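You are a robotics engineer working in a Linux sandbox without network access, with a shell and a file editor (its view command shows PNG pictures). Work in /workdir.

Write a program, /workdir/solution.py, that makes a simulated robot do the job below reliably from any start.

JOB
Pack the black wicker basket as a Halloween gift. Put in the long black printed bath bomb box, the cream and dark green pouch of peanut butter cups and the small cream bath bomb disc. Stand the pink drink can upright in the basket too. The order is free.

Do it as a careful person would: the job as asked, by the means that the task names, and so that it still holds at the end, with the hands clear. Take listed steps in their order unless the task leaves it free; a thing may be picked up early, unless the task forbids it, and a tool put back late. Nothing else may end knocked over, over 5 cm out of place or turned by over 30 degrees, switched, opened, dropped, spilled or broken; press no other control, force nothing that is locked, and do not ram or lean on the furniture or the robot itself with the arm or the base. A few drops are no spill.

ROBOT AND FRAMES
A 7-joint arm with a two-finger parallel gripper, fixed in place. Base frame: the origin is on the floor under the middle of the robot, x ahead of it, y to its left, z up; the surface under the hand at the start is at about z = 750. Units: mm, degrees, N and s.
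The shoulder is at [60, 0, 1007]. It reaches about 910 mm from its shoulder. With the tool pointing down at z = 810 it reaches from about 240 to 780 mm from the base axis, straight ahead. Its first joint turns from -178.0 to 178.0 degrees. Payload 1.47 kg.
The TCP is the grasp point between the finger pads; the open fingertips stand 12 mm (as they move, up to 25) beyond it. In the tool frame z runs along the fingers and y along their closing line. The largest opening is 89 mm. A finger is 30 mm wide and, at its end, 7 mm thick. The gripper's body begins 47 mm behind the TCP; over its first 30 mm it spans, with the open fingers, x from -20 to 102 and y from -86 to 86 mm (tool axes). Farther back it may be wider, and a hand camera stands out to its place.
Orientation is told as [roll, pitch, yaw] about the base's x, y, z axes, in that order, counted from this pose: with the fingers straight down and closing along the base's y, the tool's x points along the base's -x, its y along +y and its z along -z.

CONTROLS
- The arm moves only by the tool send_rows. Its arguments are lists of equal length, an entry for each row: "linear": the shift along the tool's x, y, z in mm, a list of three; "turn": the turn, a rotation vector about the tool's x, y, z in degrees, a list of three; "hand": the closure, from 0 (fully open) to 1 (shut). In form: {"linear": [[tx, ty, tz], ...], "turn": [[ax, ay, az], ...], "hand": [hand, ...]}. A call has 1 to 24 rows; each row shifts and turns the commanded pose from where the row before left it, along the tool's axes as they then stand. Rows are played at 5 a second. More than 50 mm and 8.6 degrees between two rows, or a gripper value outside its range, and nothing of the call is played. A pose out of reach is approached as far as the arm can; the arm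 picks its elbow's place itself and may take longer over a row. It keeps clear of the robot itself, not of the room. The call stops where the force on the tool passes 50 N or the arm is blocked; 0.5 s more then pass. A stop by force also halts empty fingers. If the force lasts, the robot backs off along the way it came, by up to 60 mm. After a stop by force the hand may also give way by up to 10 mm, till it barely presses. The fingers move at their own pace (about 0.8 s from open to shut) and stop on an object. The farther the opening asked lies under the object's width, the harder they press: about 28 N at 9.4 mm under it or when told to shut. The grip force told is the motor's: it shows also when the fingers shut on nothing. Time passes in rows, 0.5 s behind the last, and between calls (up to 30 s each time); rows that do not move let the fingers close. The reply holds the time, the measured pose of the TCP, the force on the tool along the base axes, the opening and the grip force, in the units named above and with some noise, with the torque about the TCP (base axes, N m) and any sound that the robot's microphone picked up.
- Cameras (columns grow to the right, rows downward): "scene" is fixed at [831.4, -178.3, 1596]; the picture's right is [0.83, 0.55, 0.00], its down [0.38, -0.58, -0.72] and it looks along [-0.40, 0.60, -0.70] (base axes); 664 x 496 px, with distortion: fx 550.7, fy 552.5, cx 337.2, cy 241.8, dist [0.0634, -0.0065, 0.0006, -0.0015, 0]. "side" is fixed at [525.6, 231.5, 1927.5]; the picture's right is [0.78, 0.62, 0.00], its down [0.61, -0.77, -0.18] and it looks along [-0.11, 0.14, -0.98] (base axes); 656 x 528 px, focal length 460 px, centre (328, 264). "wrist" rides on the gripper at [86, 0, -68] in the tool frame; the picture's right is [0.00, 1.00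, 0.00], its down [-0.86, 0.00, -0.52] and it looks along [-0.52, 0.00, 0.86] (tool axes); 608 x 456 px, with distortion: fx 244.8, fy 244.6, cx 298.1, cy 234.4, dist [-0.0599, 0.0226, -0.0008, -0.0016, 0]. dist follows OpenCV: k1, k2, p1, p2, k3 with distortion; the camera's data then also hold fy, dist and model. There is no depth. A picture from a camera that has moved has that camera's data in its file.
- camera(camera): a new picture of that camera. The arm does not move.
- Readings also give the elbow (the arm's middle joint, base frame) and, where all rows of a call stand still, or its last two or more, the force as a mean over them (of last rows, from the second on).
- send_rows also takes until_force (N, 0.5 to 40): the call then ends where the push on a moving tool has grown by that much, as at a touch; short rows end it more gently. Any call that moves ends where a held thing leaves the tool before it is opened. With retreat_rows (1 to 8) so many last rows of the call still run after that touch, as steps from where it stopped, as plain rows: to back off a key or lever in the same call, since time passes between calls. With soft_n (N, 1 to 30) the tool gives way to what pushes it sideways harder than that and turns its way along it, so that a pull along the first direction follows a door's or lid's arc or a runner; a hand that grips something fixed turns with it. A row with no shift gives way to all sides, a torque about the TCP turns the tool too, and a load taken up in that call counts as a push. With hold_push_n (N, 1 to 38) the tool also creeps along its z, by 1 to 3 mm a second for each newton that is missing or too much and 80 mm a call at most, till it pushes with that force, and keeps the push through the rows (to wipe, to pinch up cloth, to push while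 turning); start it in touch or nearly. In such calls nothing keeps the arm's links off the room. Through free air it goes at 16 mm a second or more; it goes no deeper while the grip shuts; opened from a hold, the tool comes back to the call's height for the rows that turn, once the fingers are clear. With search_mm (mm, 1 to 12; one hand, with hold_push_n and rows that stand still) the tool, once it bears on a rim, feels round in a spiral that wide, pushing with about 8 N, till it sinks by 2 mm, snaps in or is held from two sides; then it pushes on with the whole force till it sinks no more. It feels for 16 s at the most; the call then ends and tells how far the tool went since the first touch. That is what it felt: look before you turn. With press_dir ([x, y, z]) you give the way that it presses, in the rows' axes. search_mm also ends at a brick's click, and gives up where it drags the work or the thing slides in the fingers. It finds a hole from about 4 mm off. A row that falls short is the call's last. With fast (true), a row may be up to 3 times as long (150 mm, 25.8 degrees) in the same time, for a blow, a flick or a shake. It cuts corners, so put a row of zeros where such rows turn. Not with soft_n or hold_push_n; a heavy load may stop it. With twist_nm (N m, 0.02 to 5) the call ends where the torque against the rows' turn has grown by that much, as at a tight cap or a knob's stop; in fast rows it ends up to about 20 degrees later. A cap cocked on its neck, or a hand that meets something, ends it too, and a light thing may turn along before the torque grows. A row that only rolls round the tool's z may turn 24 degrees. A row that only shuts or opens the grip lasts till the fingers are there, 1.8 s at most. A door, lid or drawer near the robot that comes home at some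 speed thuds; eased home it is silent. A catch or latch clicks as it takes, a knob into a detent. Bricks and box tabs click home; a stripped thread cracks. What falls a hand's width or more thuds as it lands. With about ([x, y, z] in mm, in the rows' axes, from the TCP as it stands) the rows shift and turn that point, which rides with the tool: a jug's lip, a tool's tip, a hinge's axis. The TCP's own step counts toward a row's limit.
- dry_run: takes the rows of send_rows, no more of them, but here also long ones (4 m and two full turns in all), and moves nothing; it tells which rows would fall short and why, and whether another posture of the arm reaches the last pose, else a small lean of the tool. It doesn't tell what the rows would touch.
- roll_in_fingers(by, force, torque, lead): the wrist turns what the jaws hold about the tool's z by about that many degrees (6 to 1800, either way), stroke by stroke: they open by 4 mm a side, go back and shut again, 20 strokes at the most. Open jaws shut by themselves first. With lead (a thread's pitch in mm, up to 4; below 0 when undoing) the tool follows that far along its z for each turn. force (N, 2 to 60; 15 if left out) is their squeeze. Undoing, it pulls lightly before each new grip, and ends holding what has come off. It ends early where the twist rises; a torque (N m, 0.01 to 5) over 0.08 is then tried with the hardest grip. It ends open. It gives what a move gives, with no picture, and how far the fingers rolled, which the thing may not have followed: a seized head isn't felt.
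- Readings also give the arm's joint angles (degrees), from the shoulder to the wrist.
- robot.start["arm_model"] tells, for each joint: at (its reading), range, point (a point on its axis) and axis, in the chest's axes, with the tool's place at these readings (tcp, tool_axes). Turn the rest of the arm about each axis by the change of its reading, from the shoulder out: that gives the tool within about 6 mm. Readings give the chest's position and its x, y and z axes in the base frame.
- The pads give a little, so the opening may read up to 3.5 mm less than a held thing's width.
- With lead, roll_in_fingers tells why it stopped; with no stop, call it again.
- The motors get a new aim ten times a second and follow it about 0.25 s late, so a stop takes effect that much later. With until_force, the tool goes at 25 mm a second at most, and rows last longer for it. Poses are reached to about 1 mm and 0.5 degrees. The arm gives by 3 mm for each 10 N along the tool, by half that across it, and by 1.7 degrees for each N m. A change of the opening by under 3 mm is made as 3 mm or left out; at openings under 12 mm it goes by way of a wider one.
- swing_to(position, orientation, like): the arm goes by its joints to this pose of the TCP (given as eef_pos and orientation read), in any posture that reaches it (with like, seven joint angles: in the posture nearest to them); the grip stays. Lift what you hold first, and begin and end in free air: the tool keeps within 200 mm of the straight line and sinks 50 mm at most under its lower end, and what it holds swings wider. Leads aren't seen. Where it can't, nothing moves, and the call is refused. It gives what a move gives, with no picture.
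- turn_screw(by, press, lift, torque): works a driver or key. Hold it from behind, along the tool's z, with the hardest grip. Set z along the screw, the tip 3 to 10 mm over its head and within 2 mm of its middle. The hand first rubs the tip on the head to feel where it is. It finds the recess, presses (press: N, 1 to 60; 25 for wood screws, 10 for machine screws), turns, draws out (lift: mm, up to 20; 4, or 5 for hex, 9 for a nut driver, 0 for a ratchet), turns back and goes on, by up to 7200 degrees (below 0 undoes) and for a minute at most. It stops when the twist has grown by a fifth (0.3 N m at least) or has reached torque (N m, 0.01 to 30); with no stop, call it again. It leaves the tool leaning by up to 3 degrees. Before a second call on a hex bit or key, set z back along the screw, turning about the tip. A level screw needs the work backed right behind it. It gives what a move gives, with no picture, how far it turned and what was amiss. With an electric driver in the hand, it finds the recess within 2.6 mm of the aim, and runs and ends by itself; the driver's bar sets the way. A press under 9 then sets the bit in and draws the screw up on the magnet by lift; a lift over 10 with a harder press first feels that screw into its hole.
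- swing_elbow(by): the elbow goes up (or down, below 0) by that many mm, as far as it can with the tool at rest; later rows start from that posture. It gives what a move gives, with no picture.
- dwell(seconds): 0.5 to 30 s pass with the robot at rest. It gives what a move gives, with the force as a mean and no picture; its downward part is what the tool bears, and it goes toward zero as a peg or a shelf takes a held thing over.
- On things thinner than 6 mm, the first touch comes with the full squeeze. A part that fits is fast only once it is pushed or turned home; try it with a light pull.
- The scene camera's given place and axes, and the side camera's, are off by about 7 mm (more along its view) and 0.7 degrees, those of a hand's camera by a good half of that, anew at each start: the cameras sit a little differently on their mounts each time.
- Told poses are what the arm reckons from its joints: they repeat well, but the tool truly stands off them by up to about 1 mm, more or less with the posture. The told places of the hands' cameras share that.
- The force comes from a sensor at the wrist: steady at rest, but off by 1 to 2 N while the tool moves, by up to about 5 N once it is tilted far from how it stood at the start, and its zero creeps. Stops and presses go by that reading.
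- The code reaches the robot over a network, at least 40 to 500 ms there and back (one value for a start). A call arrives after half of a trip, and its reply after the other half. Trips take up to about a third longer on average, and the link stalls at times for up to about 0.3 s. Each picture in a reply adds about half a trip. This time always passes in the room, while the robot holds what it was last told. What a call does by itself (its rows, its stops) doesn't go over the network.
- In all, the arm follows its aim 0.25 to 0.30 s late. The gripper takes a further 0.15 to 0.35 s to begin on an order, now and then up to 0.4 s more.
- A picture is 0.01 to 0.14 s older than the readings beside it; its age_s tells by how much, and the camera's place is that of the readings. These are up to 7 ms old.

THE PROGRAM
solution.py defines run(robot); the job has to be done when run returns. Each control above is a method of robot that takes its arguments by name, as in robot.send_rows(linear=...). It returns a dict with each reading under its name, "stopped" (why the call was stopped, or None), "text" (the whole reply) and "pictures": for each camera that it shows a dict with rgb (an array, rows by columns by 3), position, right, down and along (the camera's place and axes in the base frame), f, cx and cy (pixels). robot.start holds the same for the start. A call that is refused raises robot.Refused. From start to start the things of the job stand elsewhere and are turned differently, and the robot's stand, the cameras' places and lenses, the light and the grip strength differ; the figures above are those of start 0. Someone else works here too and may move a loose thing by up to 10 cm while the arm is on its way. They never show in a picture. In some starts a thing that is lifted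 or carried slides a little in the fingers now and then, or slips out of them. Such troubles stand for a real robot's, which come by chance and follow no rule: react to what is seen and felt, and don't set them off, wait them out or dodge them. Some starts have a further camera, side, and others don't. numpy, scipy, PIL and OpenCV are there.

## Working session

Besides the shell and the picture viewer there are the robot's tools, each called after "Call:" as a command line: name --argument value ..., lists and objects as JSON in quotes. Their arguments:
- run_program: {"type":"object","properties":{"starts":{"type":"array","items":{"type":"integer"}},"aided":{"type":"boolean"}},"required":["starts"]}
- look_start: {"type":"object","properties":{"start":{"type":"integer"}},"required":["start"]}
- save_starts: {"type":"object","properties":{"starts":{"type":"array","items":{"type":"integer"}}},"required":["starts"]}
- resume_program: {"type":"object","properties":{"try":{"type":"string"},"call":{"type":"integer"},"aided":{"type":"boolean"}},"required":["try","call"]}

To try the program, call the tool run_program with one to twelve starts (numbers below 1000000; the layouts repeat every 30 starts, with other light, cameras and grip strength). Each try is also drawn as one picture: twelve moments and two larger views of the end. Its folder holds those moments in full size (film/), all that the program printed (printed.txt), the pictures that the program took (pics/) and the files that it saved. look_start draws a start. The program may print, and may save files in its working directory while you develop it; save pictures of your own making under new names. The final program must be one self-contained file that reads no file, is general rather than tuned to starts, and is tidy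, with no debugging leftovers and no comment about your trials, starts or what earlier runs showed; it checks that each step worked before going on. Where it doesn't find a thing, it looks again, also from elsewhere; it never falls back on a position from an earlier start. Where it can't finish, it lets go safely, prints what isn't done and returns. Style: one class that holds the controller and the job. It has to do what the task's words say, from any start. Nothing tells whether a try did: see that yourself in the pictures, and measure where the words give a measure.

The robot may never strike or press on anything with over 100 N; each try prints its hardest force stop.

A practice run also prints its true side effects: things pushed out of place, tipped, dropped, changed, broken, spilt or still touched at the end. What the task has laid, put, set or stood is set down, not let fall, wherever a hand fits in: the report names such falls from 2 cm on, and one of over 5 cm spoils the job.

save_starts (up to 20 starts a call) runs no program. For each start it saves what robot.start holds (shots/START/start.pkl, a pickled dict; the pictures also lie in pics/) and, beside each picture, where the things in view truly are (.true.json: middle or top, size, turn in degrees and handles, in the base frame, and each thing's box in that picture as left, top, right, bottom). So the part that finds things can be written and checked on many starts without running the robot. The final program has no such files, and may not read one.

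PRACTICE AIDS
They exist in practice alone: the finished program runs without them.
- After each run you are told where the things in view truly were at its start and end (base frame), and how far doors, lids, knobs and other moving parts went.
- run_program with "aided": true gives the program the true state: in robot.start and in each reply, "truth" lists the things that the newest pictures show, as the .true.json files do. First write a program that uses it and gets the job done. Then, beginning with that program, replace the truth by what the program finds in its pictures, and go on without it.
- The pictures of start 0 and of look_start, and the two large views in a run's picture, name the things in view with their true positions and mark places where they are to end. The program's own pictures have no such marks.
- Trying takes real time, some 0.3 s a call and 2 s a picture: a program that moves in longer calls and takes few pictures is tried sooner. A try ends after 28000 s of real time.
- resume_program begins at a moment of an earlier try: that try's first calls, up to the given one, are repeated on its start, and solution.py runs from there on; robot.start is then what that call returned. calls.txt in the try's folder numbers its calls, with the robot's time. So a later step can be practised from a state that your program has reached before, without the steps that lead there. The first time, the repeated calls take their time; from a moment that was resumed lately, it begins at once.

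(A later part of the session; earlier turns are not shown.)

```bash
cd /workdir; sed -n 1,460p core.py
```

```text
"""Pack the Halloween basket: bath bomb disc, bath bomb box, drink can (upright) and pouch.

The hand's camera surveys the table. Shape models are fitted to the outlines in its pictures,
and everything else on the table becomes a height map. Each thing is then gripped, carried and
set down along a path that is checked for reach and room, and the basket is looked at again.
Lengths are in mm, angles in degrees, forces in N.
"""
import contextlib
import itertools
from collections import Counter
from types import SimpleNamespace as Record

import cv2
import numpy as np
from scipy.optimize import least_squares
from scipy.spatial import ConvexHull
from scipy.spatial.transform import Rotation


# ---------------------------------------------------------------- geometry helpers

def unit(v):
    return v / np.maximum(np.linalg.norm(v, axis=-1, keepdims=True), 1e-9)


def dot(a, b):
    return np.sum(a * b, axis=-1)


def turn(axes, degrees):
    return Rotation.from_euler(axes, degrees, degrees=True).as_matrix()


def wrap(degrees, period=360):
    return (degrees + period / 2) % period - period / 2


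def ramp(x, zero, one):
    return np.clip((x - zero) / (one - zero), 0, 1)


def round_kernel(radius):
    return cv2.getStructuringElement(cv2.MORPH_ELLIPSE, (2 * radius + 1, 2 * radius + 1))


def corners(xs, ys, zs):
    return np.array(list(itertools.product(xs, ys, zs)), float)


def circle(radius, z):
    a = np.radians(np.arange(0, 360, 18))
    return np.c_[radius * np.cos(a), radius * np.sin(a), np.full(len(a), z)]


def rounded_rectangle(half_x, half_y, radius, z):
    a = np.radians([0, 30, 60, 90])
    quarter = np.c_[half_x - radius + radius * np.cos(a), half_y - radius + radius * np.sin(a)]
    return np.array([[sx * x, sy * y, z] for sx in (-1, 1) for sy in (-1, 1) for x, y in quarter])


def lens(half_x, back, front, seam, z):
    """Cross-section of the pouch: two arcs that meet in its side seams."""
    t = np.array([-1, -0.75, -0.4, 0, 0.4, 0.75, 1])
    return np.array([[half_x * s, seam + (y - seam) * (1 - s * s), z] for s in t for y in (back, front)])


def skin(parts, spacing):
    """Points spread over the surfaces of convex parts."""
    points = []
    for part in parts:
        for a, b, c in part[ConvexHull(part).simplices]:
            n = int(max(np.linalg.norm([b - a, c - a, c - b], axis=1)) / spacing * 2) + 1
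            i, j = np.triu_indices(n + 1)
            points.append(a + np.outer(i, b - a) / n + np.outer(n - j, c - a) / n)
    points = np.concatenate(list(parts) + points)
    keep = np.unique(np.round(points / spacing), axis=0, return_index=True)[1]
    return np.concatenate(list(parts) + [points[keep]])


# ---------------------------------------------------------------- the robot

SHOULDER = np.array([60.0, 0.0, 1007.0])
UPPER_ARM, FOREARM = 297.7, 351.2
WRIST_BACK, WRIST_SIDE = 247.0, 76.0   # from the TCP to the middle of the wrist
MAX_SPAN, MIN_SPAN = 641.0, 215.0      # usable distances from shoulder to wrist
HAND_DOWN = np.diag([-1.0, 1.0, -1.0])
FULL_OPENING = 89.0
UP = np.array([0.0, 0.0, 1.0])
HAND_BODY = [
    np.r_[corners((-20, 20), (-52, 52), (-47,)), corners((-36, 36), (-52, 52), (-100, -150))],
    np.r_[circle(50, -150), circle(55, -290)],                    # wrist
    corners((-58, -30), (-20, 20), (-85, -165)),                  # box on the hand's back
    corners((66, 108), (-20, 20), (-100, -48)),                   # camera
    np.r_[corners((75, 105), (-10, 10), (-100,)), corners((30, 55), (-10, 10), (-160,))],
]


def finger_parts(opening):
    """Convex parts of both fingers and their links, in the tool frame."""
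    pad = opening / 2
    joint = -91 + np.sqrt(55**2 - (pad - 9) ** 2)
    parts = []
    for s in (-1, 1):
        tip = corners((-15, 15), (s * pad, s * (pad + 7)), (joint + 61,))
        root = corners((-15, 15), (s * pad, s * (pad + 13)), (joint + 24,))
        knob = corners((-16, 16), (s * (pad + 33),), (joint + 13,))
        knuckle = corners((-16, 16), (s * (pad + 12), s * (pad + 41)), (joint,))
        pivot = corners((-17, 17), (s * 20, s * 52), (-97,))
        parts += [np.r_[tip, root], np.r_[root, knob, knuckle], np.r_[knuckle, pivot]]
    return parts


def posture(pos, rot):
    """Elbow-up joint angles for tool poses, and the wrist's place as seen from the shoulder."""
    x, z = rot[..., 0], rot[..., 2]
    wrist = back = pos - WRIST_BACK * z - SHOULDER
    for _ in range(8):
        span = np.clip(np.linalg.norm(wrist, axis=-1), 60, UPPER_ARM + FOREARM - 0.01)
        swing = np.arctan2(wrist[..., 1], wrist[..., 0])
        rise = np.arctan2(wrist[..., 2], np.hypot(wrist[..., 0], wrist[..., 1]))
        upper = rise + np.arccos((UPPER_ARM**2 + span**2 - FOREARM**2) / (2 * UPPER_ARM * span))
        lower = rise - np.arccos((FOREARM**2 + span**2 - UPPER_ARM**2) / (2 * FOREARM * span)) - np.radians(12.75)
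        fore = np.stack([np.cos(lower) * np.cos(swing), np.cos(lower) * np.sin(swing), np.sin(lower)], -1)
        side = np.stack([-np.sin(swing), np.cos(swing), 0 * swing], -1)
        ahead = unit(np.cross(z, side))
        bend = dot(fore, ahead)[..., None]
        sideways = fore - dot(fore, z)[..., None] * z - bend * ahead
        out = unit(ahead * (bend**2 + 0.02) + sideways * bend)    # damped where the wrist is straight
        wrist = back - WRIST_SIDE * out
    hinge = np.cross(out, z)
    shoulder = np.radians(79.84) - upper
    joints = [swing, shoulder, 0 * swing, np.pi / 2 - shoulder - lower,
              np.arctan2(dot(np.cross(side, hinge), fore), dot(side, hinge)),
              np.arctan2(dot(fore, out), dot(fore, z)),
              np.arctan2(dot(np.cross(out, x), z), dot(out, x))]
    return np.degrees(np.stack(joints, -1)), wrist


def reachable(pos, rot):
    joints, wrist = posture(pos, rot)
    span = np.linalg.norm(wrist, axis=-1)
    return ((span < MAX_SPAN) & (span > MIN_SPAN) & (np.hypot(wrist[..., 0], wrist[..., 1]) > 170)
            & (wrist[..., 2] > -90) & (abs(joints[..., 0]) < 125) & (abs(joints[..., 4]) < 100)
            & (joints[..., 5] > -15) & (joints[..., 5] < 135) & (abs(joints[..., 6]) < 165))


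def drawn_in(pos, rot):
    """The tool positions, moved towards the robot as far as the arm's length needs."""
    pos = np.array(pos, float)
    inward = -unit((pos - SHOULDER) * [1, 1, 0])
    for _ in range(12):
        excess = np.linalg.norm(posture(pos, rot)[1], axis=-1) - (MAX_SPAN - 1)
        if np.all(excess < 0.3):
            break
        pos += inward * np.maximum(excess, 0)[..., None]
    return pos


# ---------------------------------------------------------------- the things

TABLE_Z = 750.0
BASKET_FLOOR_Z = 756.0
RIM_HEIGHT, HANDLE_HEIGHT = 144.0, 193.0
_POUCH_TOP = np.r_[lens(78, -14, 28, -1, 28), lens(82, 14, 19, -3, 97.5)]

# Convex parts of each thing as it stands, about its middle, with x along its length.
SHAPES = {
    "basket": [np.r_[rounded_rectangle(163, 113, 22, -72), rounded_rectangle(184, 134, 22, 64),
                     rounded_rectangle(180, 130, 22, 72)]],
    "disc": [(np.r_[circle(25, -8), circle(25, 8)][:, [0, 2, 1]] - [0, 0, 1.5]).clip([-25, -8, -23.5])],
    "box": [corners((-126, 126), (-18, 18), (-54, 54))],
    "can": [np.r_[circle(27, -57.5), circle(33, -50), circle(33, 44), circle(27, 57.5)]],
    "pouch": [np.r_[lens(70, -26, 30, 0, -97.5), lens(75, -35, 37, 0, -40), lens(78, -14, 28, -1, 28)],
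              _POUCH_TOP[_POUCH_TOP[:, 0] <= 0], _POUCH_TOP[_POUCH_TOP[:, 0] >= 0]],
}
TITLES = {"disc": "bath bomb disc", "box": "bath bomb box", "can": "drink can",
          "pouch": "pouch of peanut butter cups", "basket": "basket"}

# The ways a thing can rest: its turn from standing, its middle's height, the period of its yaw.
RESTS = {
    "basket": {"standing": (np.eye(3), 72, 180)},
    "disc": {"standing": (np.eye(3), 23.5, 180), "lying": (turn("x", 90), 8, 15)},
    "box": {"standing": (np.eye(3), 54, 180), "lying": (turn("x", 90), 18, 180)},
    "can": {"standing": (np.eye(3), 57.5, 15), "lying": (turn("y", 90), 33, 180)},
    "pouch": {"standing": (np.eye(3), 97.5, 360), "lying": (turn("x", 94), 30, 360)},
}


def grip_kind(width, opening, height, top, **choices):
    """A way to grip: the thing's width there, the opening to come with, the TCP's height over the ground,
    and the height that the hand's body has to clear.

    The choices, in the thing's frame: yaws of the fingers' flat sides, tilts of the hand in that plane, leans
    and skews out of it and an offset aside (which the thing follows as the fingers close), offsets along it,
    how much higher the grip may be, the rest in which the thing is set down, and what this way costs extra.
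    """
    usual = dict(yaws=(0, 180), tilts=range(-40, 41, 5), leans=(0,), skews=(0,), aside=0, along=(0,), slack=12,
                 ends="standing", extra=0)
    return Record(width=width, opening=opening, height=height, top=top, **{**usual, **choices})


ANY_YAW, ANY_LEAN = range(0, 360, 15), range(-30, 31, 3)
GRIPS = {
    ("disc", "standing"): [grip_kind(16, 48, 33, 47), grip_kind(50, 76, 31, 47, yaws=(90, 270)),
                           grip_kind(16, 64, 33, 47, skews=(-30, -15, 15, 30))],
    ("disc", "lying"): [grip_kind(50, 76, 26, 16, yaws=ANY_YAW, ends="lying")],
    ("box", "standing"): [grip_kind(36, 76, 80, 108, leans=ANY_LEAN, along=(0, -25, 25)),
                          grip_kind(36, 54, 80, 108, along=(0, -25, 25), slack=16, extra=40)],
    ("can", "standing"): [grip_kind(66, 89, 85, 115, yaws=ANY_YAW)],
    ("can", "lying"): [grip_kind(66, 89, 35, 0, yaws=(0,), tilts=range(35, 61, 5), along=(22,)),
                       grip_kind(66, 80, 35, 66, leans=range(-30, 31, 10), along=(0, -20, 20), ends="lying", extra=200)],
    ("pouch", "standing"): [grip_kind(2, 89, 177, 195, leans=ANY_LEAN, slack=4),
                            grip_kind(2, 89, 177, 195, leans=ANY_LEAN, skews=(-25, -18, -10, 10, 18, 25), aside=5,
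                                      tilts=range(-45, 46, 5), slack=8)],
}
RAISING_GRIP = np.array([22, 0, 2]), turn("y", 45) @ HAND_DOWN    # on the lying can, from its top end

# The fingertips' way (along, outwards, up) from their touch on the edge of the lying box till it stands.
TIPPING_STROKE = np.r_[[[0, 0, -3.5], [0, 12, -3], [0, 24, -5]], np.linspace([0, 36, -27], [0, 46, -24], 4)]
# The hand's poses for that: its spin from having the camera outwards, its lean outwards, and its opening.
TIPPING_HANDS = [(0, 10, 24), (0, 20, 24), (45, 22, 0), (90, 22, 0), (90, 31, 0)]

# Where each thing is meant to stand (along and across the basket, turn), in the order of packing.
SLOTS = {"disc": (-85, -48, 0), "box": (0, -19, -9), "can": (-76, 59, 0), "pouch": (66, 49, -9)}

# Viewpoints of the survey: azimuth from the table's middle, radius, height, tilt and roll.
SURVEY = ([(a, 450, 1230, 33, 0) for a in (-60, -20, 20, 60)] + [(a, 660, 1190, 28, 0) for a in (51, 17, -17, -51)]
          + [(-25, 520, 1150, 5, -100), (25, 520, 1150, 5, 100)])

# The map of the table: square cells, rows along y and columns along x.
CELL = 4.0
MAP_ORIGIN = np.array([-500.0, -1100.0])
MAP_SIZE = (425, 550)
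MAP_X, MAP_Y = np.meshgrid(MAP_ORIGIN[0] + CELL * np.arange(MAP_SIZE[0]),
                           MAP_ORIGIN[1] + CELL * np.arange(MAP_SIZE[1]))
MAP_RADIUS = np.hypot(MAP_X - SHOULDER[0], MAP_Y - SHOULDER[1])
LEVEL, LEVELS = 6.0, 70       # the room above the table is mapped in layers
TRAVEL_Z = 1130.0             # the empty hand swings at this height or above
CARRY_GAP = 35.0              # room kept under a carried thing, which may hang lower than planned


def placed(name, rest, xy, yaw, inside=False):
    """A thing resting on the table or on the basket's floor."""
    tipped, height, _ = RESTS[name][rest]
    c, s = np.cos(np.radians(yaw)), np.sin(np.radians(yaw))
    frame = np.array([[c, -s, 0], [s, c, 0], [0, 0, 1]])
    ground = BASKET_FLOOR_Z if inside else TABLE_Z
    return Record(name=name, rest=rest, yaw=yaw, inside=inside, ground=ground, frame=frame,
                  rot=frame @ tipped, pos=np.array([xy[0], xy[1], ground + height]))


def parts_of(thing):
    return [part @ thing.rot.T + thing.pos for part in SHAPES[thing.name]]


def visible_parts(thing):
    """The parts that stand out in a picture: of the black box in the black basket, only its printed top."""
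    parts = parts_of(thing)
    if thing.name == "box" and thing.inside:
        return [parts[0][parts[0][:, 2] > thing.pos[2]]]
    return parts


def to_cells(points):
    return np.round((points[..., :2] - MAP_ORIGIN) / CELL).astype(np.int32)


def bearing(point):
    return np.degrees(np.arctan2(point[1] - SHOULDER[1], point[0] - SHOULDER[0]))


def viewpoint(azimuth, radius, z, tilt, roll=0):
    """A tool pose over the table. Rolled by 0, the camera is on the hand's far side; tilted by 31, it looks down."""
    pos = SHOULDER * [1, 1, 0] + turn("z", azimuth) @ [radius, 0, z]
    return pos, turn("z", azimuth + roll) @ turn("y", -tilt) @ turn("z", 180) @ HAND_DOWN


def upward(pos, rot, z):
    """The path straight up to height z, as far as the arm's length lets it be straight."""
    rises = np.linspace(0, max(z - pos[2], 0), 2 + int(max(z - pos[2], 0) / 25))
    rots = np.tile(rot, (len(rises), 1, 1))
    return drawn_in(pos + np.outer(rises, UP), rots), rots


def across(start, goal, long_way):
    """The path between two tool poses, round the robot; the hand spins the short or the long way."""
    change = goal[1] @ start[1].T
    x, y, z, w = Rotation.from_matrix(change).as_quat()
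    spin = wrap(2 * np.degrees(np.arctan2(z, w)))
    tip = Rotation.from_matrix(turn("z", -spin) @ change).as_rotvec()
    spin -= 360 * np.sign(spin) * long_way
    t = np.linspace(0, 1, 2 + int(max(np.linalg.norm(goal[0] - start[0]) / 25, abs(spin) / 6,
                                      np.degrees(np.linalg.norm(tip)) / 3)))
    rots = turn("z", spin * t[:, None]) @ Rotation.from_rotvec(np.outer(t, tip)).as_matrix() @ start[1]
    ends = [[bearing(p), np.hypot(*(p - SHOULDER)[:2]), p[2]] for p in (start[0], goal[0])]
    azimuth, radius, z = np.linspace(*ends, len(t)).T
    pos = np.c_[radius * np.cos(np.radians(azimuth)), radius * np.sin(np.radians(azimuth)), z] + SHOULDER * [1, 1, 0]
    return drawn_in(pos, rots), rots


def joined(*paths):
    return tuple(np.concatenate(halves) for halves in zip(*paths))


def part_of(path, start, end):
    return path[0][start:end], path[1][start:end]


def backward(path):
    return path[0][::-1], path[1][::-1]


def swept(points, path):
    """Points of the tool frame at each pose of the path."""
    return points @ path[1].transpose(0, 2, 1) + path[0][:, None]


def squeeze(room, wanted):
    """The cost of having less room than wanted."""
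    return np.where(room < 1, np.inf, 150 * np.maximum(1 - room / wanted, 0) ** 2)


def wrist_cost(pos, rot):
    """The cost of having the last joint far round."""
    roll = abs(posture(pos, rot)[0][..., 6])
    return 0.1 * roll + 1.5 * np.maximum(roll - 140, 0)


class Setback(Exception):
    """A step did not go as planned; the scene has to be looked at afresh."""


class BasketPacker:
    def __init__(self, robot):
        self.robot = robot
        self.note(robot.start)
        self.closure = 0.0
        self.mount = None                     # correction of the hand camera's told pose
        self.cloth_colours = {}               # per camera, as last seen
        self.scene_views = []                 # the table as the survey found it
        self.things = {}
        self.basket = None
        self.held = None
        self.snagged = False
        self.table = None
        self.clutter = None
        self.skins = {name: skin(parts, 10) for name, parts in SHAPES.items() if name != "basket"}
        self.handled = Counter()              # how often each thing has been gripped
        self.shifted = Counter()              # how often it has been carried to another spot on the table
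        self.missed = Counter()               # how many surveys in a row have not found it
        self.fallen = set()                   # the things that have slipped out and not been set down since
        self.confirmed = set()                # the things that have been seen in the basket
        self.idle_looks = 0
        self.last_seen = {}
        self.hand_skins = {}
        self.room_map = None

    # ------------------------------------------------------------ pictures

    def look(self):
        """A view from the hand's camera, without what the hand and its load hide."""
        hidden = finger_parts(self.opening) + HAND_BODY[:1]
        return self.make_view("wrist", self.robot.camera(camera="wrist"), [part @ self.rot.T + self.pos for part in hidden])

    def look_at_scene(self):
        return self.make_view("scene", self.robot.camera(camera="scene"))

    def make_view(self, camera, reply, hidden=()):
        """An undistorted picture with its colour classes; hidden are parts that block the view."""
        picture = reply["pictures"][camera]
        lens_matrix = np.array([[picture["f"], 0, picture["cx"]],
                                [0, picture.get("fy", picture["f"]), picture["cy"]], [0, 0, 1]])
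        rgb = np.ascontiguousarray(picture["rgb"], np.uint8)
        rgb = cv2.undistort(rgb, lens_matrix, np.array(picture.get("dist", [0] * 5), float))
        view = Record(camera=camera, rgb=rgb, lens=lens_matrix, hidden=hidden,
                      told_eye=np.array(picture["position"], float),
                      told_axes=np.c_[picture["right"], picture["down"], picture["along"]])
        self.classify(view)
        self.aim(view)
        return view

    def aim(self, view):
        """Set the view's projection from the mount correction, and mask what the hand hides."""
        mount = np.zeros(6) if self.mount is None or view.camera != "wrist" else self.mount
        view.eye = view.told_eye + view.told_axes @ mount[:3]
        view.project = view.lens @ (view.told_axes @ Rotation.from_rotvec(mount[3:], degrees=True).as_matrix()).T
        view.free = (view.rgb.max(axis=2) > 0) & ~self.mask(view, view.hidden, 22 if self.mount is None else 9)

    def classify(self, view):
        """Soft colour classes of the pixels, with the yellow cloth as the reference for the light."""
        rgb = view.rgb.astype(np.float32) + 1
        red, green, blue = rgb.transpose(2, 0, 1)
        yellow = (blue < 0.33 * green) & (green > 0.68 * red) & (green < 1.05 * red) & (red > 70)
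        if yellow.sum() > 8000:
            self.cloth_colours[view.camera] = np.median(rgb[yellow], axis=0)
        cloth_red, cloth_green, _ = map(float, self.cloth_colours.get(view.camera, (190, 155, 15)))
        cast = cloth_green / cloth_red / 0.84
        g, b = green / red / cast, blue / green / cast
        light = np.maximum(red, green) / cloth_red
        view.cloth = ramp(b, 0.55, 0.25) * ramp(g, 0.66, 0.74) * ramp(g, 1.02, 0.95) * ramp(light, 0.3, 0.5)
        view.dark = ramp(light, 0.55, 0.3) * (1 - view.cloth)
        pale = ramp(b, 0.25, 0.55) * ramp(light, 0.3, 0.45)
        view.green = pale * ramp(g - 0.3 * b, 0.74, 0.8) * ramp(red, 250, 235)
        view.cream = pale * ramp(g - 0.17 * b, 0.7, 0.745) * (1 - view.green)
        view.teal = ramp(g, 1.05, 1.2) * ramp(light, 0.65, 0.5) * ramp(light, 0.08, 0.14)
        view.pink = ramp(g - 0.2 * b, 0.65, 0.6) * ramp(b, 0.45, 0.65) * ramp(light, 0.3, 0.45)
        view.orange = ramp(g, 0.72, 0.62) * ramp(b, 0.65, 0.45) * ramp(light, 0.3, 0.45)

    @staticmethod
    def outlines(view, parts):
        """The parts' convex outlines in the picture, in sixteenths of a pixel."""
        outlines = []
        for part in parts:
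            q = (part - view.eye) @ view.project.T
            if q[:, 2].max() > 10:
                pixels = q[:, :2] / np.maximum(q[:, 2:], 10)
                outlines.append(cv2.convexHull(np.round(pixels * 16).astype(np.int32)))
        return outlines

    def mask(self, view, parts, grow=0):
        mask = np.zeros(view.rgb.shape[:2], np.uint8)
        for outline in self.outlines(view, parts):
            cv2.fillConvexPoly(mask, outline, 1, cv2.LINE_8, 4)
        return (cv2.dilate(mask, round_kernel(grow)) if grow else mask) > 0

    @staticmethod
    def on_map(view, image, z, interpolation=cv2.INTER_LINEAR):
        """The image laid onto the map, as if all that it shows were at height z."""
        cell_to_ray = np.c_[[CELL, 0, 0], [0, CELL, 0], np.r_[MAP_ORIGIN, z] - view.eye]
        ahead = view.project[2] @ cell_to_ray
        laid = cv2.warpPerspective(image, view.project @ cell_to_ray, MAP_SIZE,
                                   flags=interpolation | cv2.WARP_INVERSE_MAP)
        return laid * (np.add.outer(ahead[1] * np.arange(MAP_SIZE[1]), ahead[0] * np.arange(MAP_SIZE[0]))
                       + ahead[2] > 10)

    def calibrate(self, views):
        """Correct the camera's mount so that features seen in two views have rays that meet."""
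        sift, features = cv2.SIFT_create(1500, contrastThreshold=0.02), []
        for view in views:
            points, descriptors = sift.detectAndCompute(cv2.cvtColor(view.rgb, cv2.COLOR_RGB2GRAY),
                                                        view.free.astype(np.uint8))
            rays = np.array([[*p.pt, 1] for p in points]).reshape(-1, 3) @ np.linalg.inv(view.lens).T
            features.append((rays, descriptors))
        pairs = []
        for (i, (rays_i, of_i)), (j, (rays_j, of_j)) in itertools.combinations(enumerate(features), 2):
            if min(len(rays_i), len(rays_j)) > 2:
                pairs += [(i, j, *rays_i[a.queryIdx], *rays_j[a.trainIdx])
                          for a, b in cv2.BFMatcher().knnMatch(of_i, of_j, k=2) if a.distance < 0.7 * b.distance]
        if len(pairs) < 60:
            return
        pairs = np.array(pairs)
        first, second = pairs[:, 0].astype(int), pairs[:, 1].astype(int)
        told_axes, told_eyes = np.array([v.told_axes for v in views]), np.array([v.told_eye for v in views])

        def misses(mount):
            axes = told_axes @ Rotation.from_rotvec(mount[3:], degrees=True).as_matrix()
            eyes = told_eyes + told_axes @ mount[:3]
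            ray_a = np.einsum("nij,nj->ni", axes[first], pairs[:, 2:5])
            ray_b = np.einsum("nij,nj->ni", axes[second], pairs[:, 5:8])
            normal_a, normal_b = (np.cross(eyes[second] - eyes[first], ray) for ray in (ray_a, ray_b))
```

```bash
cd /workdir; sed -n 460,900p core.py
```

```text
            normal_a, normal_b = (np.cross(eyes[second] - eyes[first], ray) for ray in (ray_a, ray_b))
            spread = np.sqrt(dot(normal_a, normal_a) + dot(normal_b, normal_b))
            return views[0].lens[0, 0] * dot(normal_a, ray_b) / spread

        sound = abs(misses(np.zeros(6))) < 4
        likely_size = np.array([4, 4, 4, 0.4, 0.4, 0.4])
        self.mount = least_squares(lambda mount: np.r_[misses(mount)[sound], 0.3 * mount / likely_size],
                                   np.zeros(6), loss="cauchy", f_scale=0.4).x
        for view in views:
            self.aim(view)

    # ------------------------------------------------------------ finding things

    def evidence(self, view, name, inside):
        """Per pixel, how much it speaks for (up to 1) or against (down to -1) showing the thing."""
        def kernel(mm):
            return round_kernel(int(round(mm * view.lens[0, 0] / max(view.eye[2] - TABLE_Z - 100, 120))))

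        def in_basket(half_u, half_v, height):
            level = rounded_rectangle(half_u, half_v, 15, TABLE_Z + height - self.basket.pos[2])
            return self.mask(view, [level @ self.basket.rot.T + self.basket.pos])

        seen, ground = view.free, view.cloth
        if inside:
            others = [part for t in self.things.values() if t.inside and t.name != name for part in parts_of(t)]
            seen = seen & in_basket(171, 121, RIM_HEIGHT) & ~self.mask(view, others, 4)
            ground = np.maximum(view.cloth, view.dark)
        if name == "basket":
            own, gaps = np.maximum(view.dark, view.orange * cv2.dilate(view.dark, round_kernel(3))), 5
            ground = np.maximum(ground, 0.5)
        elif name == "box" and inside:
            seen = seen & in_basket(150, 100, 6)
            prints = cv2.morphologyEx(np.float32(view.dark < 0.9), cv2.MORPH_TOPHAT, kernel(12)) * seen
            own, gaps = cv2.dilate(prints, kernel(9)), 14
        elif name == "box":
            own, gaps = view.dark, 9
        elif name == "can":
            own, gaps = np.minimum(view.pink + view.cream + 0.6 * view.orange * (not inside), 1), 3
        elif name == "pouch":
            own, gaps = np.minimum(view.cream + view.teal, 1), 6
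        else:
            own, gaps = view.cream, 0
        own = cv2.morphologyEx(own * seen, cv2.MORPH_CLOSE, kernel(gaps))
        if name != "basket" and not inside:
            hull = self.mask(view, parts_of(self.basket), 2)
            seen = seen & ~(hull if name == "box" else hull & (own < 0.5))
        value = np.float32((own - (1 - own) * (0.3 + 0.7 * ground)) * seen)
        return Record(view=view, seen=seen, value=value, smooth=cv2.GaussianBlur(value, (0, 0), 1.5))

    def support(self, clues, thing):
        """The evidence summed over the thing's outlines in all views."""
        total, parts = 0.0, visible_parts(thing)
        for clue in clues:
            outlines = self.outlines(clue.view, parts)
            if not outlines:
                continue
            points = np.concatenate(outlines)[:, 0] // 16
            left, top = np.maximum(points.min(axis=0) - 1, 0)
            right, bottom = np.maximum(points.max(axis=0) + 3, 0)
            window = clue.smooth[top:bottom, left:right]
            if window.size:
                cover = np.zeros(window.shape, np.uint8)
                for outline in outlines:
                    cv2.fillConvexPoly(cover, outline - 16 * np.int32([left, top]), 255, cv2.LINE_AA, 4)
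                total += float(np.vdot(window, cover)) / 255
        return total

    def refine(self, clues, thing, steps=(8, 4, 2, 1)):
        """Shift and turn the thing till its outlines have the best support, and rate the fit."""
        turn_per_mm = 57.3 / np.abs(np.concatenate(SHAPES[thing.name]) @ RESTS[thing.name][thing.rest][0].T)[:, :2].max()
        moves = [(1, 0, 0), (-1, 0, 0), (0, 1, 0), (0, -1, 0)]
        if RESTS[thing.name][thing.rest][2] >= 180:
            moves += [(0, 0, turn_per_mm), (0, 0, -turn_per_mm)]
        best = self.support(clues, thing)
        for step in steps:
            for _ in range(12):
                before = best
                for along, across, yaw in moves:
                    tried = placed(thing.name, thing.rest, thing.pos + thing.frame @ [step * along, step * across, 0],
                                   thing.yaw + step * yaw, thing.inside)
                    score = self.support(clues, tried)
                    if score > best + 0.05:
                        thing, best = tried, score
                if best == before:
                    break
        return self.rate(clues, thing)

    def rate(self, clues, thing):
        """Give the thing a quality: its colour within its outlines, and bare ground just outside them."""
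        within, around = [], []
        for clue in clues:
            view, parts = clue.view, visible_parts(thing)
            pixels_per_mm = view.lens[0, 0] / np.linalg.norm(thing.pos - view.eye)
            ring = (self.mask(view, parts, 2 + int(11 * pixels_per_mm))
                    & ~self.mask(view, parts, 1 + int(2 * pixels_per_mm)))
            cover, value = self.mask(view, parts) & clue.seen, clue.value
            if thing.name == "can":    # its metal lid may look dark
                lid = self.mask(view, [circle(27, 57.5) @ thing.rot.T + thing.pos])
                value = np.where(lid, np.maximum(value, 0.5 - 1.5 * view.cloth), value)
            within.append([layer[cover] for layer in (value, view.pink, view.green, view.cloth)])
            around.append(clue.value[ring & clue.seen])
        within, around = np.concatenate(within, axis=1), np.concatenate(around)
        thing.pixels = within.shape[1]
        thing.fill, thing.pink, thing.green, thing.bare = within.sum(axis=1) / (thing.pixels + 20)
        thing.spill = (around + 1).sum() / (2 * len(around) + 1)
        thing.quality = thing.fill - thing.spill
        return thing

    @staticmethod
    def pink_shade(views, can, end):
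        """How light the pink is round one end (1 or -1) of the can: its shoulder is lighter than its foot."""
        ring = np.concatenate([circle(32, end * z) for z in range(43, 54, 2)])
        points, shades = ring @ can.rot.T + can.pos, [0]
        for view in views:
            facing = dot(ring * [1, 1, 0] @ can.rot.T, unit(view.eye - points)) > 12
            q = (points[facing] - view.eye) @ view.project.T
            pixels = np.round(q[:, :2] / np.maximum(q[:, 2:], 10)).astype(int)
            at = tuple(pixels[((pixels >= 0) & (pixels < view.free.shape[::-1])).all(axis=1)].T[::-1])
            shades += list(view.rgb[at][view.free[at] & (view.pink[at] > 0.5), 1])
        return np.median(shades)

    def search(self, views, name, inside):
        """Fits of the thing at its most likely places, on the table or in the basket, best first."""
        clues = [self.evidence(view, name, inside) for view in views]
        region = self.table & (MAP_RADIUS < 1000)
        if name != "basket":
            u, v = self.basket_coordinates(self.basket)
            within = (abs(u) < 160) & (abs(v) < 110)
            region = within if inside else region & ~within
        fits = []
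        for rest, (_, height, period) in RESTS[name].items():
            z = (BASKET_FLOOR_Z if inside else TABLE_Z) + height
            votes = sum(self.on_map(clue.view, clue.value, z) for clue in clues)
            voters = sum(self.on_map(clue.view, clue.seen.astype(np.float32), z) for clue in clues)
            votes = (votes / (voters + 0.5)).astype(np.float32)
            yaws = np.arange(0, min(period, 180), 15)
            matches = np.array([cv2.filter2D(votes, -1, self.footprint_kernel(name, rest, yaw)) for yaw in yaws])
            match = np.where(region, matches.max(axis=0), -9)
            for _ in range(4):
                row, column = np.unravel_index(match.argmax(), match.shape)
                xy, yaw = (MAP_X[row, column], MAP_Y[row, column]), yaws[matches[:, row, column].argmax()]
                fits += [self.refine(clues, placed(name, rest, xy, yaw + flip, inside))
                         for flip in range(0, max(period, 180), 180)]
                match[np.hypot(MAP_X - xy[0], MAP_Y - xy[1]) < 70] = -9
        return sorted(fits, key=lambda fit: -fit.quality)

    @staticmethod
    def footprint_kernel(name, rest, yaw):
        """A filter that answers to the thing's footprint standing out from its surroundings."""
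        points = np.concatenate(parts_of(placed(name, rest, (0, 0), yaw)))[:, :2] / CELL
        half = int(np.abs(points).max()) + 6
        inner = np.zeros((2 * half + 1, 2 * half + 1), np.uint8)
        cv2.fillConvexPoly(inner, cv2.convexHull(np.round(points + half).astype(np.int32)), 1)
        ring = cv2.dilate(inner, round_kernel(5)) - cv2.dilate(inner, round_kernel(1))
        return (inner / inner.sum() - 0.6 * ring / ring.sum()).astype(np.float32)

    @staticmethod
    def basket_coordinates(basket):
        x, y = MAP_X - basket.pos[0], MAP_Y - basket.pos[1]
        return x * basket.frame[0, 0] + y * basket.frame[1, 0], x * basket.frame[0, 1] + y * basket.frame[1, 1]

    def cloth_cells(self, views):
        cells = sum(self.on_map(view, (view.cloth > 0.5) * view.free * np.float32(1), TABLE_Z) for view in views)
        return cv2.morphologyEx((cells > 0.5).astype(np.uint8), cv2.MORPH_OPEN, round_kernel(4)) > 0

    def map_table(self, views):
        table = np.zeros(MAP_X.shape, np.uint8)
        cloth = cv2.findNonZero(self.cloth_cells(views).astype(np.uint8))
        if cloth is not None:
            cv2.fillConvexPoly(table, cv2.convexHull(cloth), 1)
        self.table = table > 0

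    def map_clutter(self, views):
        """Heights of whatever else is on the table: columns that no view sees the cloth through."""
        known = [part for thing in (self.basket, *self.things.values()) for part in parts_of(thing)]
        known += [corners((u - 8, u + 8), (-62, 62), (60, HANDLE_HEIGHT - 70)) @ self.basket.rot.T + self.basket.pos
                  for u in (-180, 180)]
        verdicts = []
        for view in views:
            cloth = cv2.morphologyEx((view.cloth > 0.6).astype(np.uint8), cv2.MORPH_OPEN, round_kernel(2))
            verdicts.append((1 + cloth) * (view.free & ~self.mask(view, known, 4)).astype(np.uint8))
        standing = cv2.erode(self.table.astype(np.uint8), round_kernel(4)) > 0
        self.clutter = np.zeros(MAP_X.shape, np.float32)
        for z in np.arange(TABLE_Z + 10, TABLE_Z + 380, 10):
            standing &= np.max([self.on_map(view, verdict, z, cv2.INTER_NEAREST)
                                for view, verdict in zip(views, verdicts)], axis=0) == 1
            standing = cv2.morphologyEx(standing.astype(np.uint8), cv2.MORPH_OPEN, round_kernel(1)) > 0
            self.clutter[standing] = z + 10

    @staticmethod
    def belief(fit, expected):
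        """The fit's quality, less what speaks against it: its colours, lying, being far off or far from expected."""
        near = 0 if expected is None else ramp(np.hypot(*(fit.pos - expected)[:2]), 300, 130)
        belief = fit.quality + 0.12 * near - 0.2 * ramp(np.hypot(*(fit.pos - SHOULDER)[:2]), 860, 1000)
        if fit.rest == "lying":
            belief -= 0.32 - 0.2 * near
        if fit.name == "can":
            belief -= ramp(fit.pink - 0.13 * (fit.rest == "lying"), 0.5, 0.7) + 0.5 * ramp(fit.pink, 0.1, 0)
        if fit.name == "pouch":
            belief -= ramp(fit.green, 0.25, 0.5)
        return belief

    def find(self, name, table_views, basket_views=()):
        """The most believable fit of the thing on the table or in the basket, or None."""
        def belief(fit):
            return self.belief(fit, self.last_seen.get(name))

        best = max(self.search(table_views, name, False), key=belief)
        if name in self.handled and belief(best) < 0.4:    # the weave makes fits in the basket less sure
            best = max([best] + self.search(basket_views, name, True), key=belief)
        if belief(best) < 0.25:
            return None
        self.last_seen[name] = best.pos
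        if (name, best.rest) == ("can", "lying"):
            views = basket_views if best.inside else table_views
            if self.pink_shade(views, best, 1) < self.pink_shade(views, best, -1):
                return self.refit(views, placed(name, "lying", best.pos, best.yaw + 180, best.inside))
        return best

    def refit(self, views, thing):
        return self.refine([self.evidence(view, thing.name, thing.inside) for view in views], thing, (4, 2, 1))

    def survey(self, offset):
        """Look over the whole table, and find the basket, the things and the clutter."""
        edge = np.where(self.table, MAP_RADIUS, np.inf).argmin()
        middle = bearing((MAP_X.flat[edge], MAP_Y.flat[edge]) if self.table.any() else self.pos) + offset
        views, self.scene_views = [], []
        for azimuth, *rest in SURVEY:
            self.swing(*viewpoint(middle + azimuth, *rest))
            views.append(self.look())
            if abs(azimuth) >= 60:
                self.scene_views.append(self.look_at_scene())
        if self.mount is None:
            self.calibrate(views)
        self.map_table(views)
        basket = self.find("basket", views)
        if basket is None:
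            raise Setback("the basket was not found")
        self.set_basket(basket)
        basket_views = self.inspect() if self.handled else ()
        self.things = {name: thing for name, thing in self.things.items() if thing.inside}
        for name in ("pouch", "can", "disc", "box"):
            if name not in self.things:
                fit = self.find(name, views, basket_views)
                if fit:
                    self.things[name] = fit
                self.missed[name] = 0 if fit else self.missed[name] + 1
        self.map_clutter(views)

    def inspect(self):
        """Look into the basket from both ends; forget a new thing that is not in it, and a can that does not stand."""
        views = []
        for side in (-1, 1):
            spot = self.basket.pos + self.basket.frame @ [-40 * side, 0, 0]
            self.swing(*viewpoint(bearing(spot), np.hypot(*(spot - SHOULDER)[:2]), TRAVEL_Z, 15, 90 * side))
            if self.closure:
                self.open_to(FULL_OPENING)
            views.append(self.look())
        self.set_basket(self.refit(views, self.basket))
        for name, thing in list(self.things.items()):
            if thing.inside and (name == "can" or name not in self.confirmed):
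                fit = self.refit(views, thing)
                if name == "can":
                    fit = max([fit] + self.search(views, name, True), key=lambda fit: self.belief(fit, thing.pos))
                    sound = fit.rest == "standing" and self.belief(fit, thing.pos) >= 0.25
                else:
                    sound = fit.fill >= 0.2 or (name != "pouch" and fit.pixels < 150)
                if sound:
                    self.confirmed.add(name)
                else:
                    del self.things[name]
        return views

    def check_unmoved(self, things):
        """Make sure that the scene camera sees no more cloth within the things' outlines than it did in the survey."""
        views = [self.look_at_scene()] + self.scene_views
        cloths = [cv2.morphologyEx(np.uint8(view.cloth > 0.5), cv2.MORPH_OPEN, round_kernel(2)) for view in views]
        for thing in things:
            outline = self.mask(views[0], parts_of(thing))
            now, *before = (cloth[outline].sum() / (outline.sum() + 1) for cloth in cloths)
            if now > max(before) + (0.04 if thing.name == "basket" else 0.3):
                raise Setback(f"the {TITLES[thing.name]} has been moved")

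    def set_basket(self, fit):
        """Take the basket's new pose, with its y axis away from the robot; its contents go along."""
        old = self.basket
        flip = 180 if dot(fit.frame[:, 1], fit.pos - SHOULDER if old is None else old.frame[:, 1]) < 0 else 0
        self.basket = new = placed("basket", "standing", fit.pos, fit.yaw + flip)
        for name, thing in self.things.items():
            if thing.inside:
                xy = new.pos + new.frame @ old.frame.T @ (thing.pos - old.pos)
                self.things[name] = placed(name, thing.rest, xy, thing.yaw + new.yaw - old.yaw, True)

    # ------------------------------------------------------------ planning

    def map_room(self, without):
        """For each layer, how far each cell is from whatever reaches up into that layer."""
        heights = self.clutter.copy()
        u, v = np.abs(self.basket_coordinates(self.basket))
        wall = np.maximum.reduce([u - 158, v - 108, (u + v - 256) * 0.7])
        walled = (u < 187) & (v < 137) & (wall > -2)
        heights[(u < 187) & (v < 137)] = 0
        heights[walled] = TABLE_Z + RIM_HEIGHT * ramp(wall[walled], -4, 11)
        heights[(abs(u - 180) < 11) & (v < 62)] = TABLE_Z + HANDLE_HEIGHT
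        for name, thing in self.things.items():
            if name != without:
                points = self.skins[name] @ thing.rot.T + thing.pos
                tops = np.zeros(heights.shape, np.float32)
                np.maximum.at(tops, tuple(to_cells(points).T[::-1]), points[:, 2])
                heights = np.maximum(heights, cv2.morphologyEx(tops, cv2.MORPH_CLOSE, np.ones((5, 5))))
        layers = [cv2.distanceTransform(np.uint8(heights < TABLE_Z + LEVEL * (k - 1)), cv2.DIST_L2, 5)
                  for k in range(LEVELS)]
        self.room_map = np.uint8(CELL * (np.clip(layers, 0.5, 25) - 0.5))

    def room_cells(self, points):
        """The points' places in the flattened room map."""
        cells = to_cells(points).clip(60, np.array(MAP_SIZE) - 61)
        layer = ((points[..., 2] - TABLE_Z) / LEVEL).astype(np.int32).clip(1, LEVELS - 1)
        return (layer * MAP_SIZE[1] + cells[..., 1]) * MAP_SIZE[0] + cells[..., 0]

    def room(self, points):
        """The least sideways distance from the points to an obstacle."""
        return float(self.room_map.ravel()[self.room_cells(points)].min())

    def hand_skin(self, opening):
        if opening not in self.hand_skins:
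            self.hand_skins[opening] = np.r_[skin(HAND_BODY, 16), skin(finger_parts(opening), 9)]
        return self.hand_skins[opening]

    def arm_room(self, path, opening):
        """The room for the hand, the wrist and the forearm's underside along a path."""
        wrist = posture(*path)[1]
        forearm = np.concatenate([(SHOULDER + wrist * [share, share, 1])[:, None] + circle(45, -45 + 100 * (1 - share))
                                  for share in (1, 0.85, 0.7)], axis=1)
        return min(self.room(swept(self.hand_skin(opening), path)), self.room(forearm))

    def grips(self, thing):
        """The reachable grips on the thing that leave room for the open hand, cheapest first."""
        deeper = min(8 * self.handled["pouch"], 22) * (thing.name == "pouch")    # its top sags once it has been gripped
        found = []
        for kind in GRIPS.get((thing.name, thing.rest), ()):
            fingers = np.concatenate(finger_parts(kind.width) + finger_parts(kind.opening))
            for tilt in kind.tilts:
                tilted = turn("y", tilt) @ HAND_DOWN
                yaw, lean, skew, along = np.array(list(itertools.product(kind.yaws, kind.leans, kind.skews, kind.along))).T
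                square = thing.frame @ turn("z", yaw[:, None]) @ tilted
                rot = thing.frame @ turn("zx", np.c_[yaw + skew, lean]) @ tilted
                height = max(kind.height - deeper, kind.top + 7 - (np.concatenate(HAND_BODY) @ tilted[2]).min())
                height = np.maximum(height, 3 - (fingers @ rot[:, 2].T).min(axis=0))
                offset = np.outer(along, thing.frame[:, 0]) + np.outer(thing.ground + height - thing.pos[2], UP)
                pos = thing.pos + offset + kind.aside * thing.frame[:, 1]
                cost = (0.5 * abs(tilt) + 2 * abs(lean) + abs(skew) + 15 * ((lean != 0) | (skew != 0))
                        + 0.6 * abs(along) + height - kind.height + deeper + kind.extra + wrist_cost(pos, rot))
                if thing.name == "pouch":     # a hand that leans over its front can catch the seal on the far pad
                    cost += 5 * np.maximum(lean, 0)
                usable = (height <= kind.height + kind.slack) & reachable(pos, rot) & reachable(pos - 50 * rot[..., 2], rot)
                for k in np.flatnonzero(usable):
                    hold = Record(name=thing.name, width=kind.width, rest=kind.ends, rot=square[k].T @ thing.rot,
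                                  pos=-square[k].T @ offset[k], lean=rot[k].T @ square[k])
                    found.append(Record(cost=cost[k], pos=pos[k], rot=rot[k], opening=kind.opening, hold=hold,
                                        tilt=tilt, lean=lean[k] + skew[k]))
        return sorted(found, key=lambda grip: grip.cost)

    @staticmethod
    def approach(pos, rot):
        """The path from the travelling height to a grip; its last five poses run along the fingers."""
        rots = np.tile(rot, (5, 1, 1))
        last = drawn_in(pos - np.outer([100, 75, 50, 25, 0], rot[:, 2]), rots), rots
        return joined(backward(upward(last[0][0], rot, TRAVEL_Z)), last)

    def slot(self, name):
        u, v, yaw = SLOTS[name]
        return placed(name, "standing", self.basket.pos + self.basket.frame @ [u, v, 0], self.basket.yaw + yaw, True)

    def packed(self, name):
        thing = self.things.get(name)
        return (thing is not None and thing.inside and name not in self.fallen
                and (name != "can" or thing.rest == "standing"))

    def places(self, hold, inside):
        """The best spots for the held thing in the basket or on the table, at different turns, cheapest first."""
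        name, rooms, found = hold.name, self.room_map.ravel(), []
        unclaimed = np.ones(MAP_X.shape, np.uint8)
        for other in SLOTS:
            if other != name and not self.packed(other):
                cv2.fillConvexPoly(unclaimed, cv2.convexHull(to_cells(np.concatenate(parts_of(self.slot(other))))), 0)
        to_claims = CELL * cv2.distanceTransform(unclaimed, cv2.DIST_L2, 5).clip(0, 9).ravel()
        u, v = np.abs(self.basket_coordinates(self.basket))
        if inside:
            wish, wanted, spots = self.slot(name), 20, np.flatnonzero((u < 150) & (v < 100))
            spins = range(0, 360, 15) if name in ("disc", "can") else (0, 180, -9, 171, 9, 189)
        else:
            wish, wanted, spins = placed(name, "standing", self.last_seen[name], 0), 90, range(0, 360, 20)
            spots = np.flatnonzero((cv2.erode(np.uint8(self.table), round_kernel(30)) > 0) & ((u > 200) | (v > 150))
                                   & (MAP_RADIUS < 720) & (MAP_X % 20 == 0) & (MAP_Y % 20 == 0))
        column, row = to_cells(wish.pos)
        home = row * MAP_SIZE[0] + column
        moves = (spots - home)[:, None]
        shifts = np.c_[MAP_X.flat[spots] - MAP_X.flat[home], MAP_Y.flat[spots] - MAP_Y.flat[home], 0 * spots]
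        for spin in spins:
            target = placed(name, hold.rest, wish.pos, wish.yaw + spin, inside)
            rot = target.rot @ hold.rot.T
            pos = target.pos - rot @ hold.pos
            own = np.unique(self.room_cells(self.skins[name] @ target.rot.T + target.pos))
            cost = (0.2 * np.linalg.norm(shifts, axis=1) + squeeze(rooms[moves + own].min(axis=1), wanted)
                    + squeeze(to_claims[moves + np.unique(own % MAP_X.size)].min(axis=1) + 1, 14))
            kept = np.argsort(cost)[:500]
            cost, poses = cost[kept], [(pos, rot)]
            if name == "can" and hold.rest == "lying":
                poses.append((target.pos + target.frame @ RAISING_GRIP[0], target.frame @ RAISING_GRIP[1]))
            for at, axes in poses:
                hand = np.unique(self.room_cells(self.hand_skin(self.release_opening(hold)) @ axes.T + at))
                tool = at + shifts[kept], np.tile(axes, (len(kept), 1, 1))
                cost += (squeeze(rooms[moves[kept] + hand].min(axis=1), 0.65 * wanted)
                         + np.where(reachable(*tool), wrist_cost(*tool), np.inf))
            if np.isfinite(cost).any():
                shift = shifts[kept[cost.argmin()]]
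                found.append(Record(cost=cost.min(), pos=pos + shift, rot=rot,
                                    thing=placed(name, hold.rest, target.pos + shift, target.yaw, inside)))
        return sorted(found, key=lambda place: place.cost)[:4]

    @staticmethod
    def release_opening(hold):
        """The pouch springs back and follows the fingers, so they open fully for it."""
        return FULL_OPENING if hold.name == "pouch" else hold.width + 14

    def carry(self, pos, rot, hold, place):
        """The cheapest way up, across and down from a tool pose to a place; None if there is none."""
        load = self.skins[hold.name] @ hold.rot.T + hold.pos
        gap = CARRY_GAP + 12 * (hold.name == "pouch")
        lowest = max(pos[2], place.pos[2] + gap + (RIM_HEIGHT + 8 if place.thing.inside else 20))
        best = Record(cost=np.inf)
        for long_way in (False, True):
            for extra in range(0, 130, 16):
                cost = 0.15 * extra + 20 * long_way
                if cost >= best.cost:
                    break
                up, down = upward(pos, rot, lowest + extra), backward(upward(place.pos, place.rot, lowest + extra))
                over = across((up[0][-1], rot), (down[0][0], place.rot), long_way)
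                whole = joined(up, over, down)
                if not reachable(*whole).all() or np.abs(np.diff(posture(*whole)[0], axis=0)).max() > 40:
```

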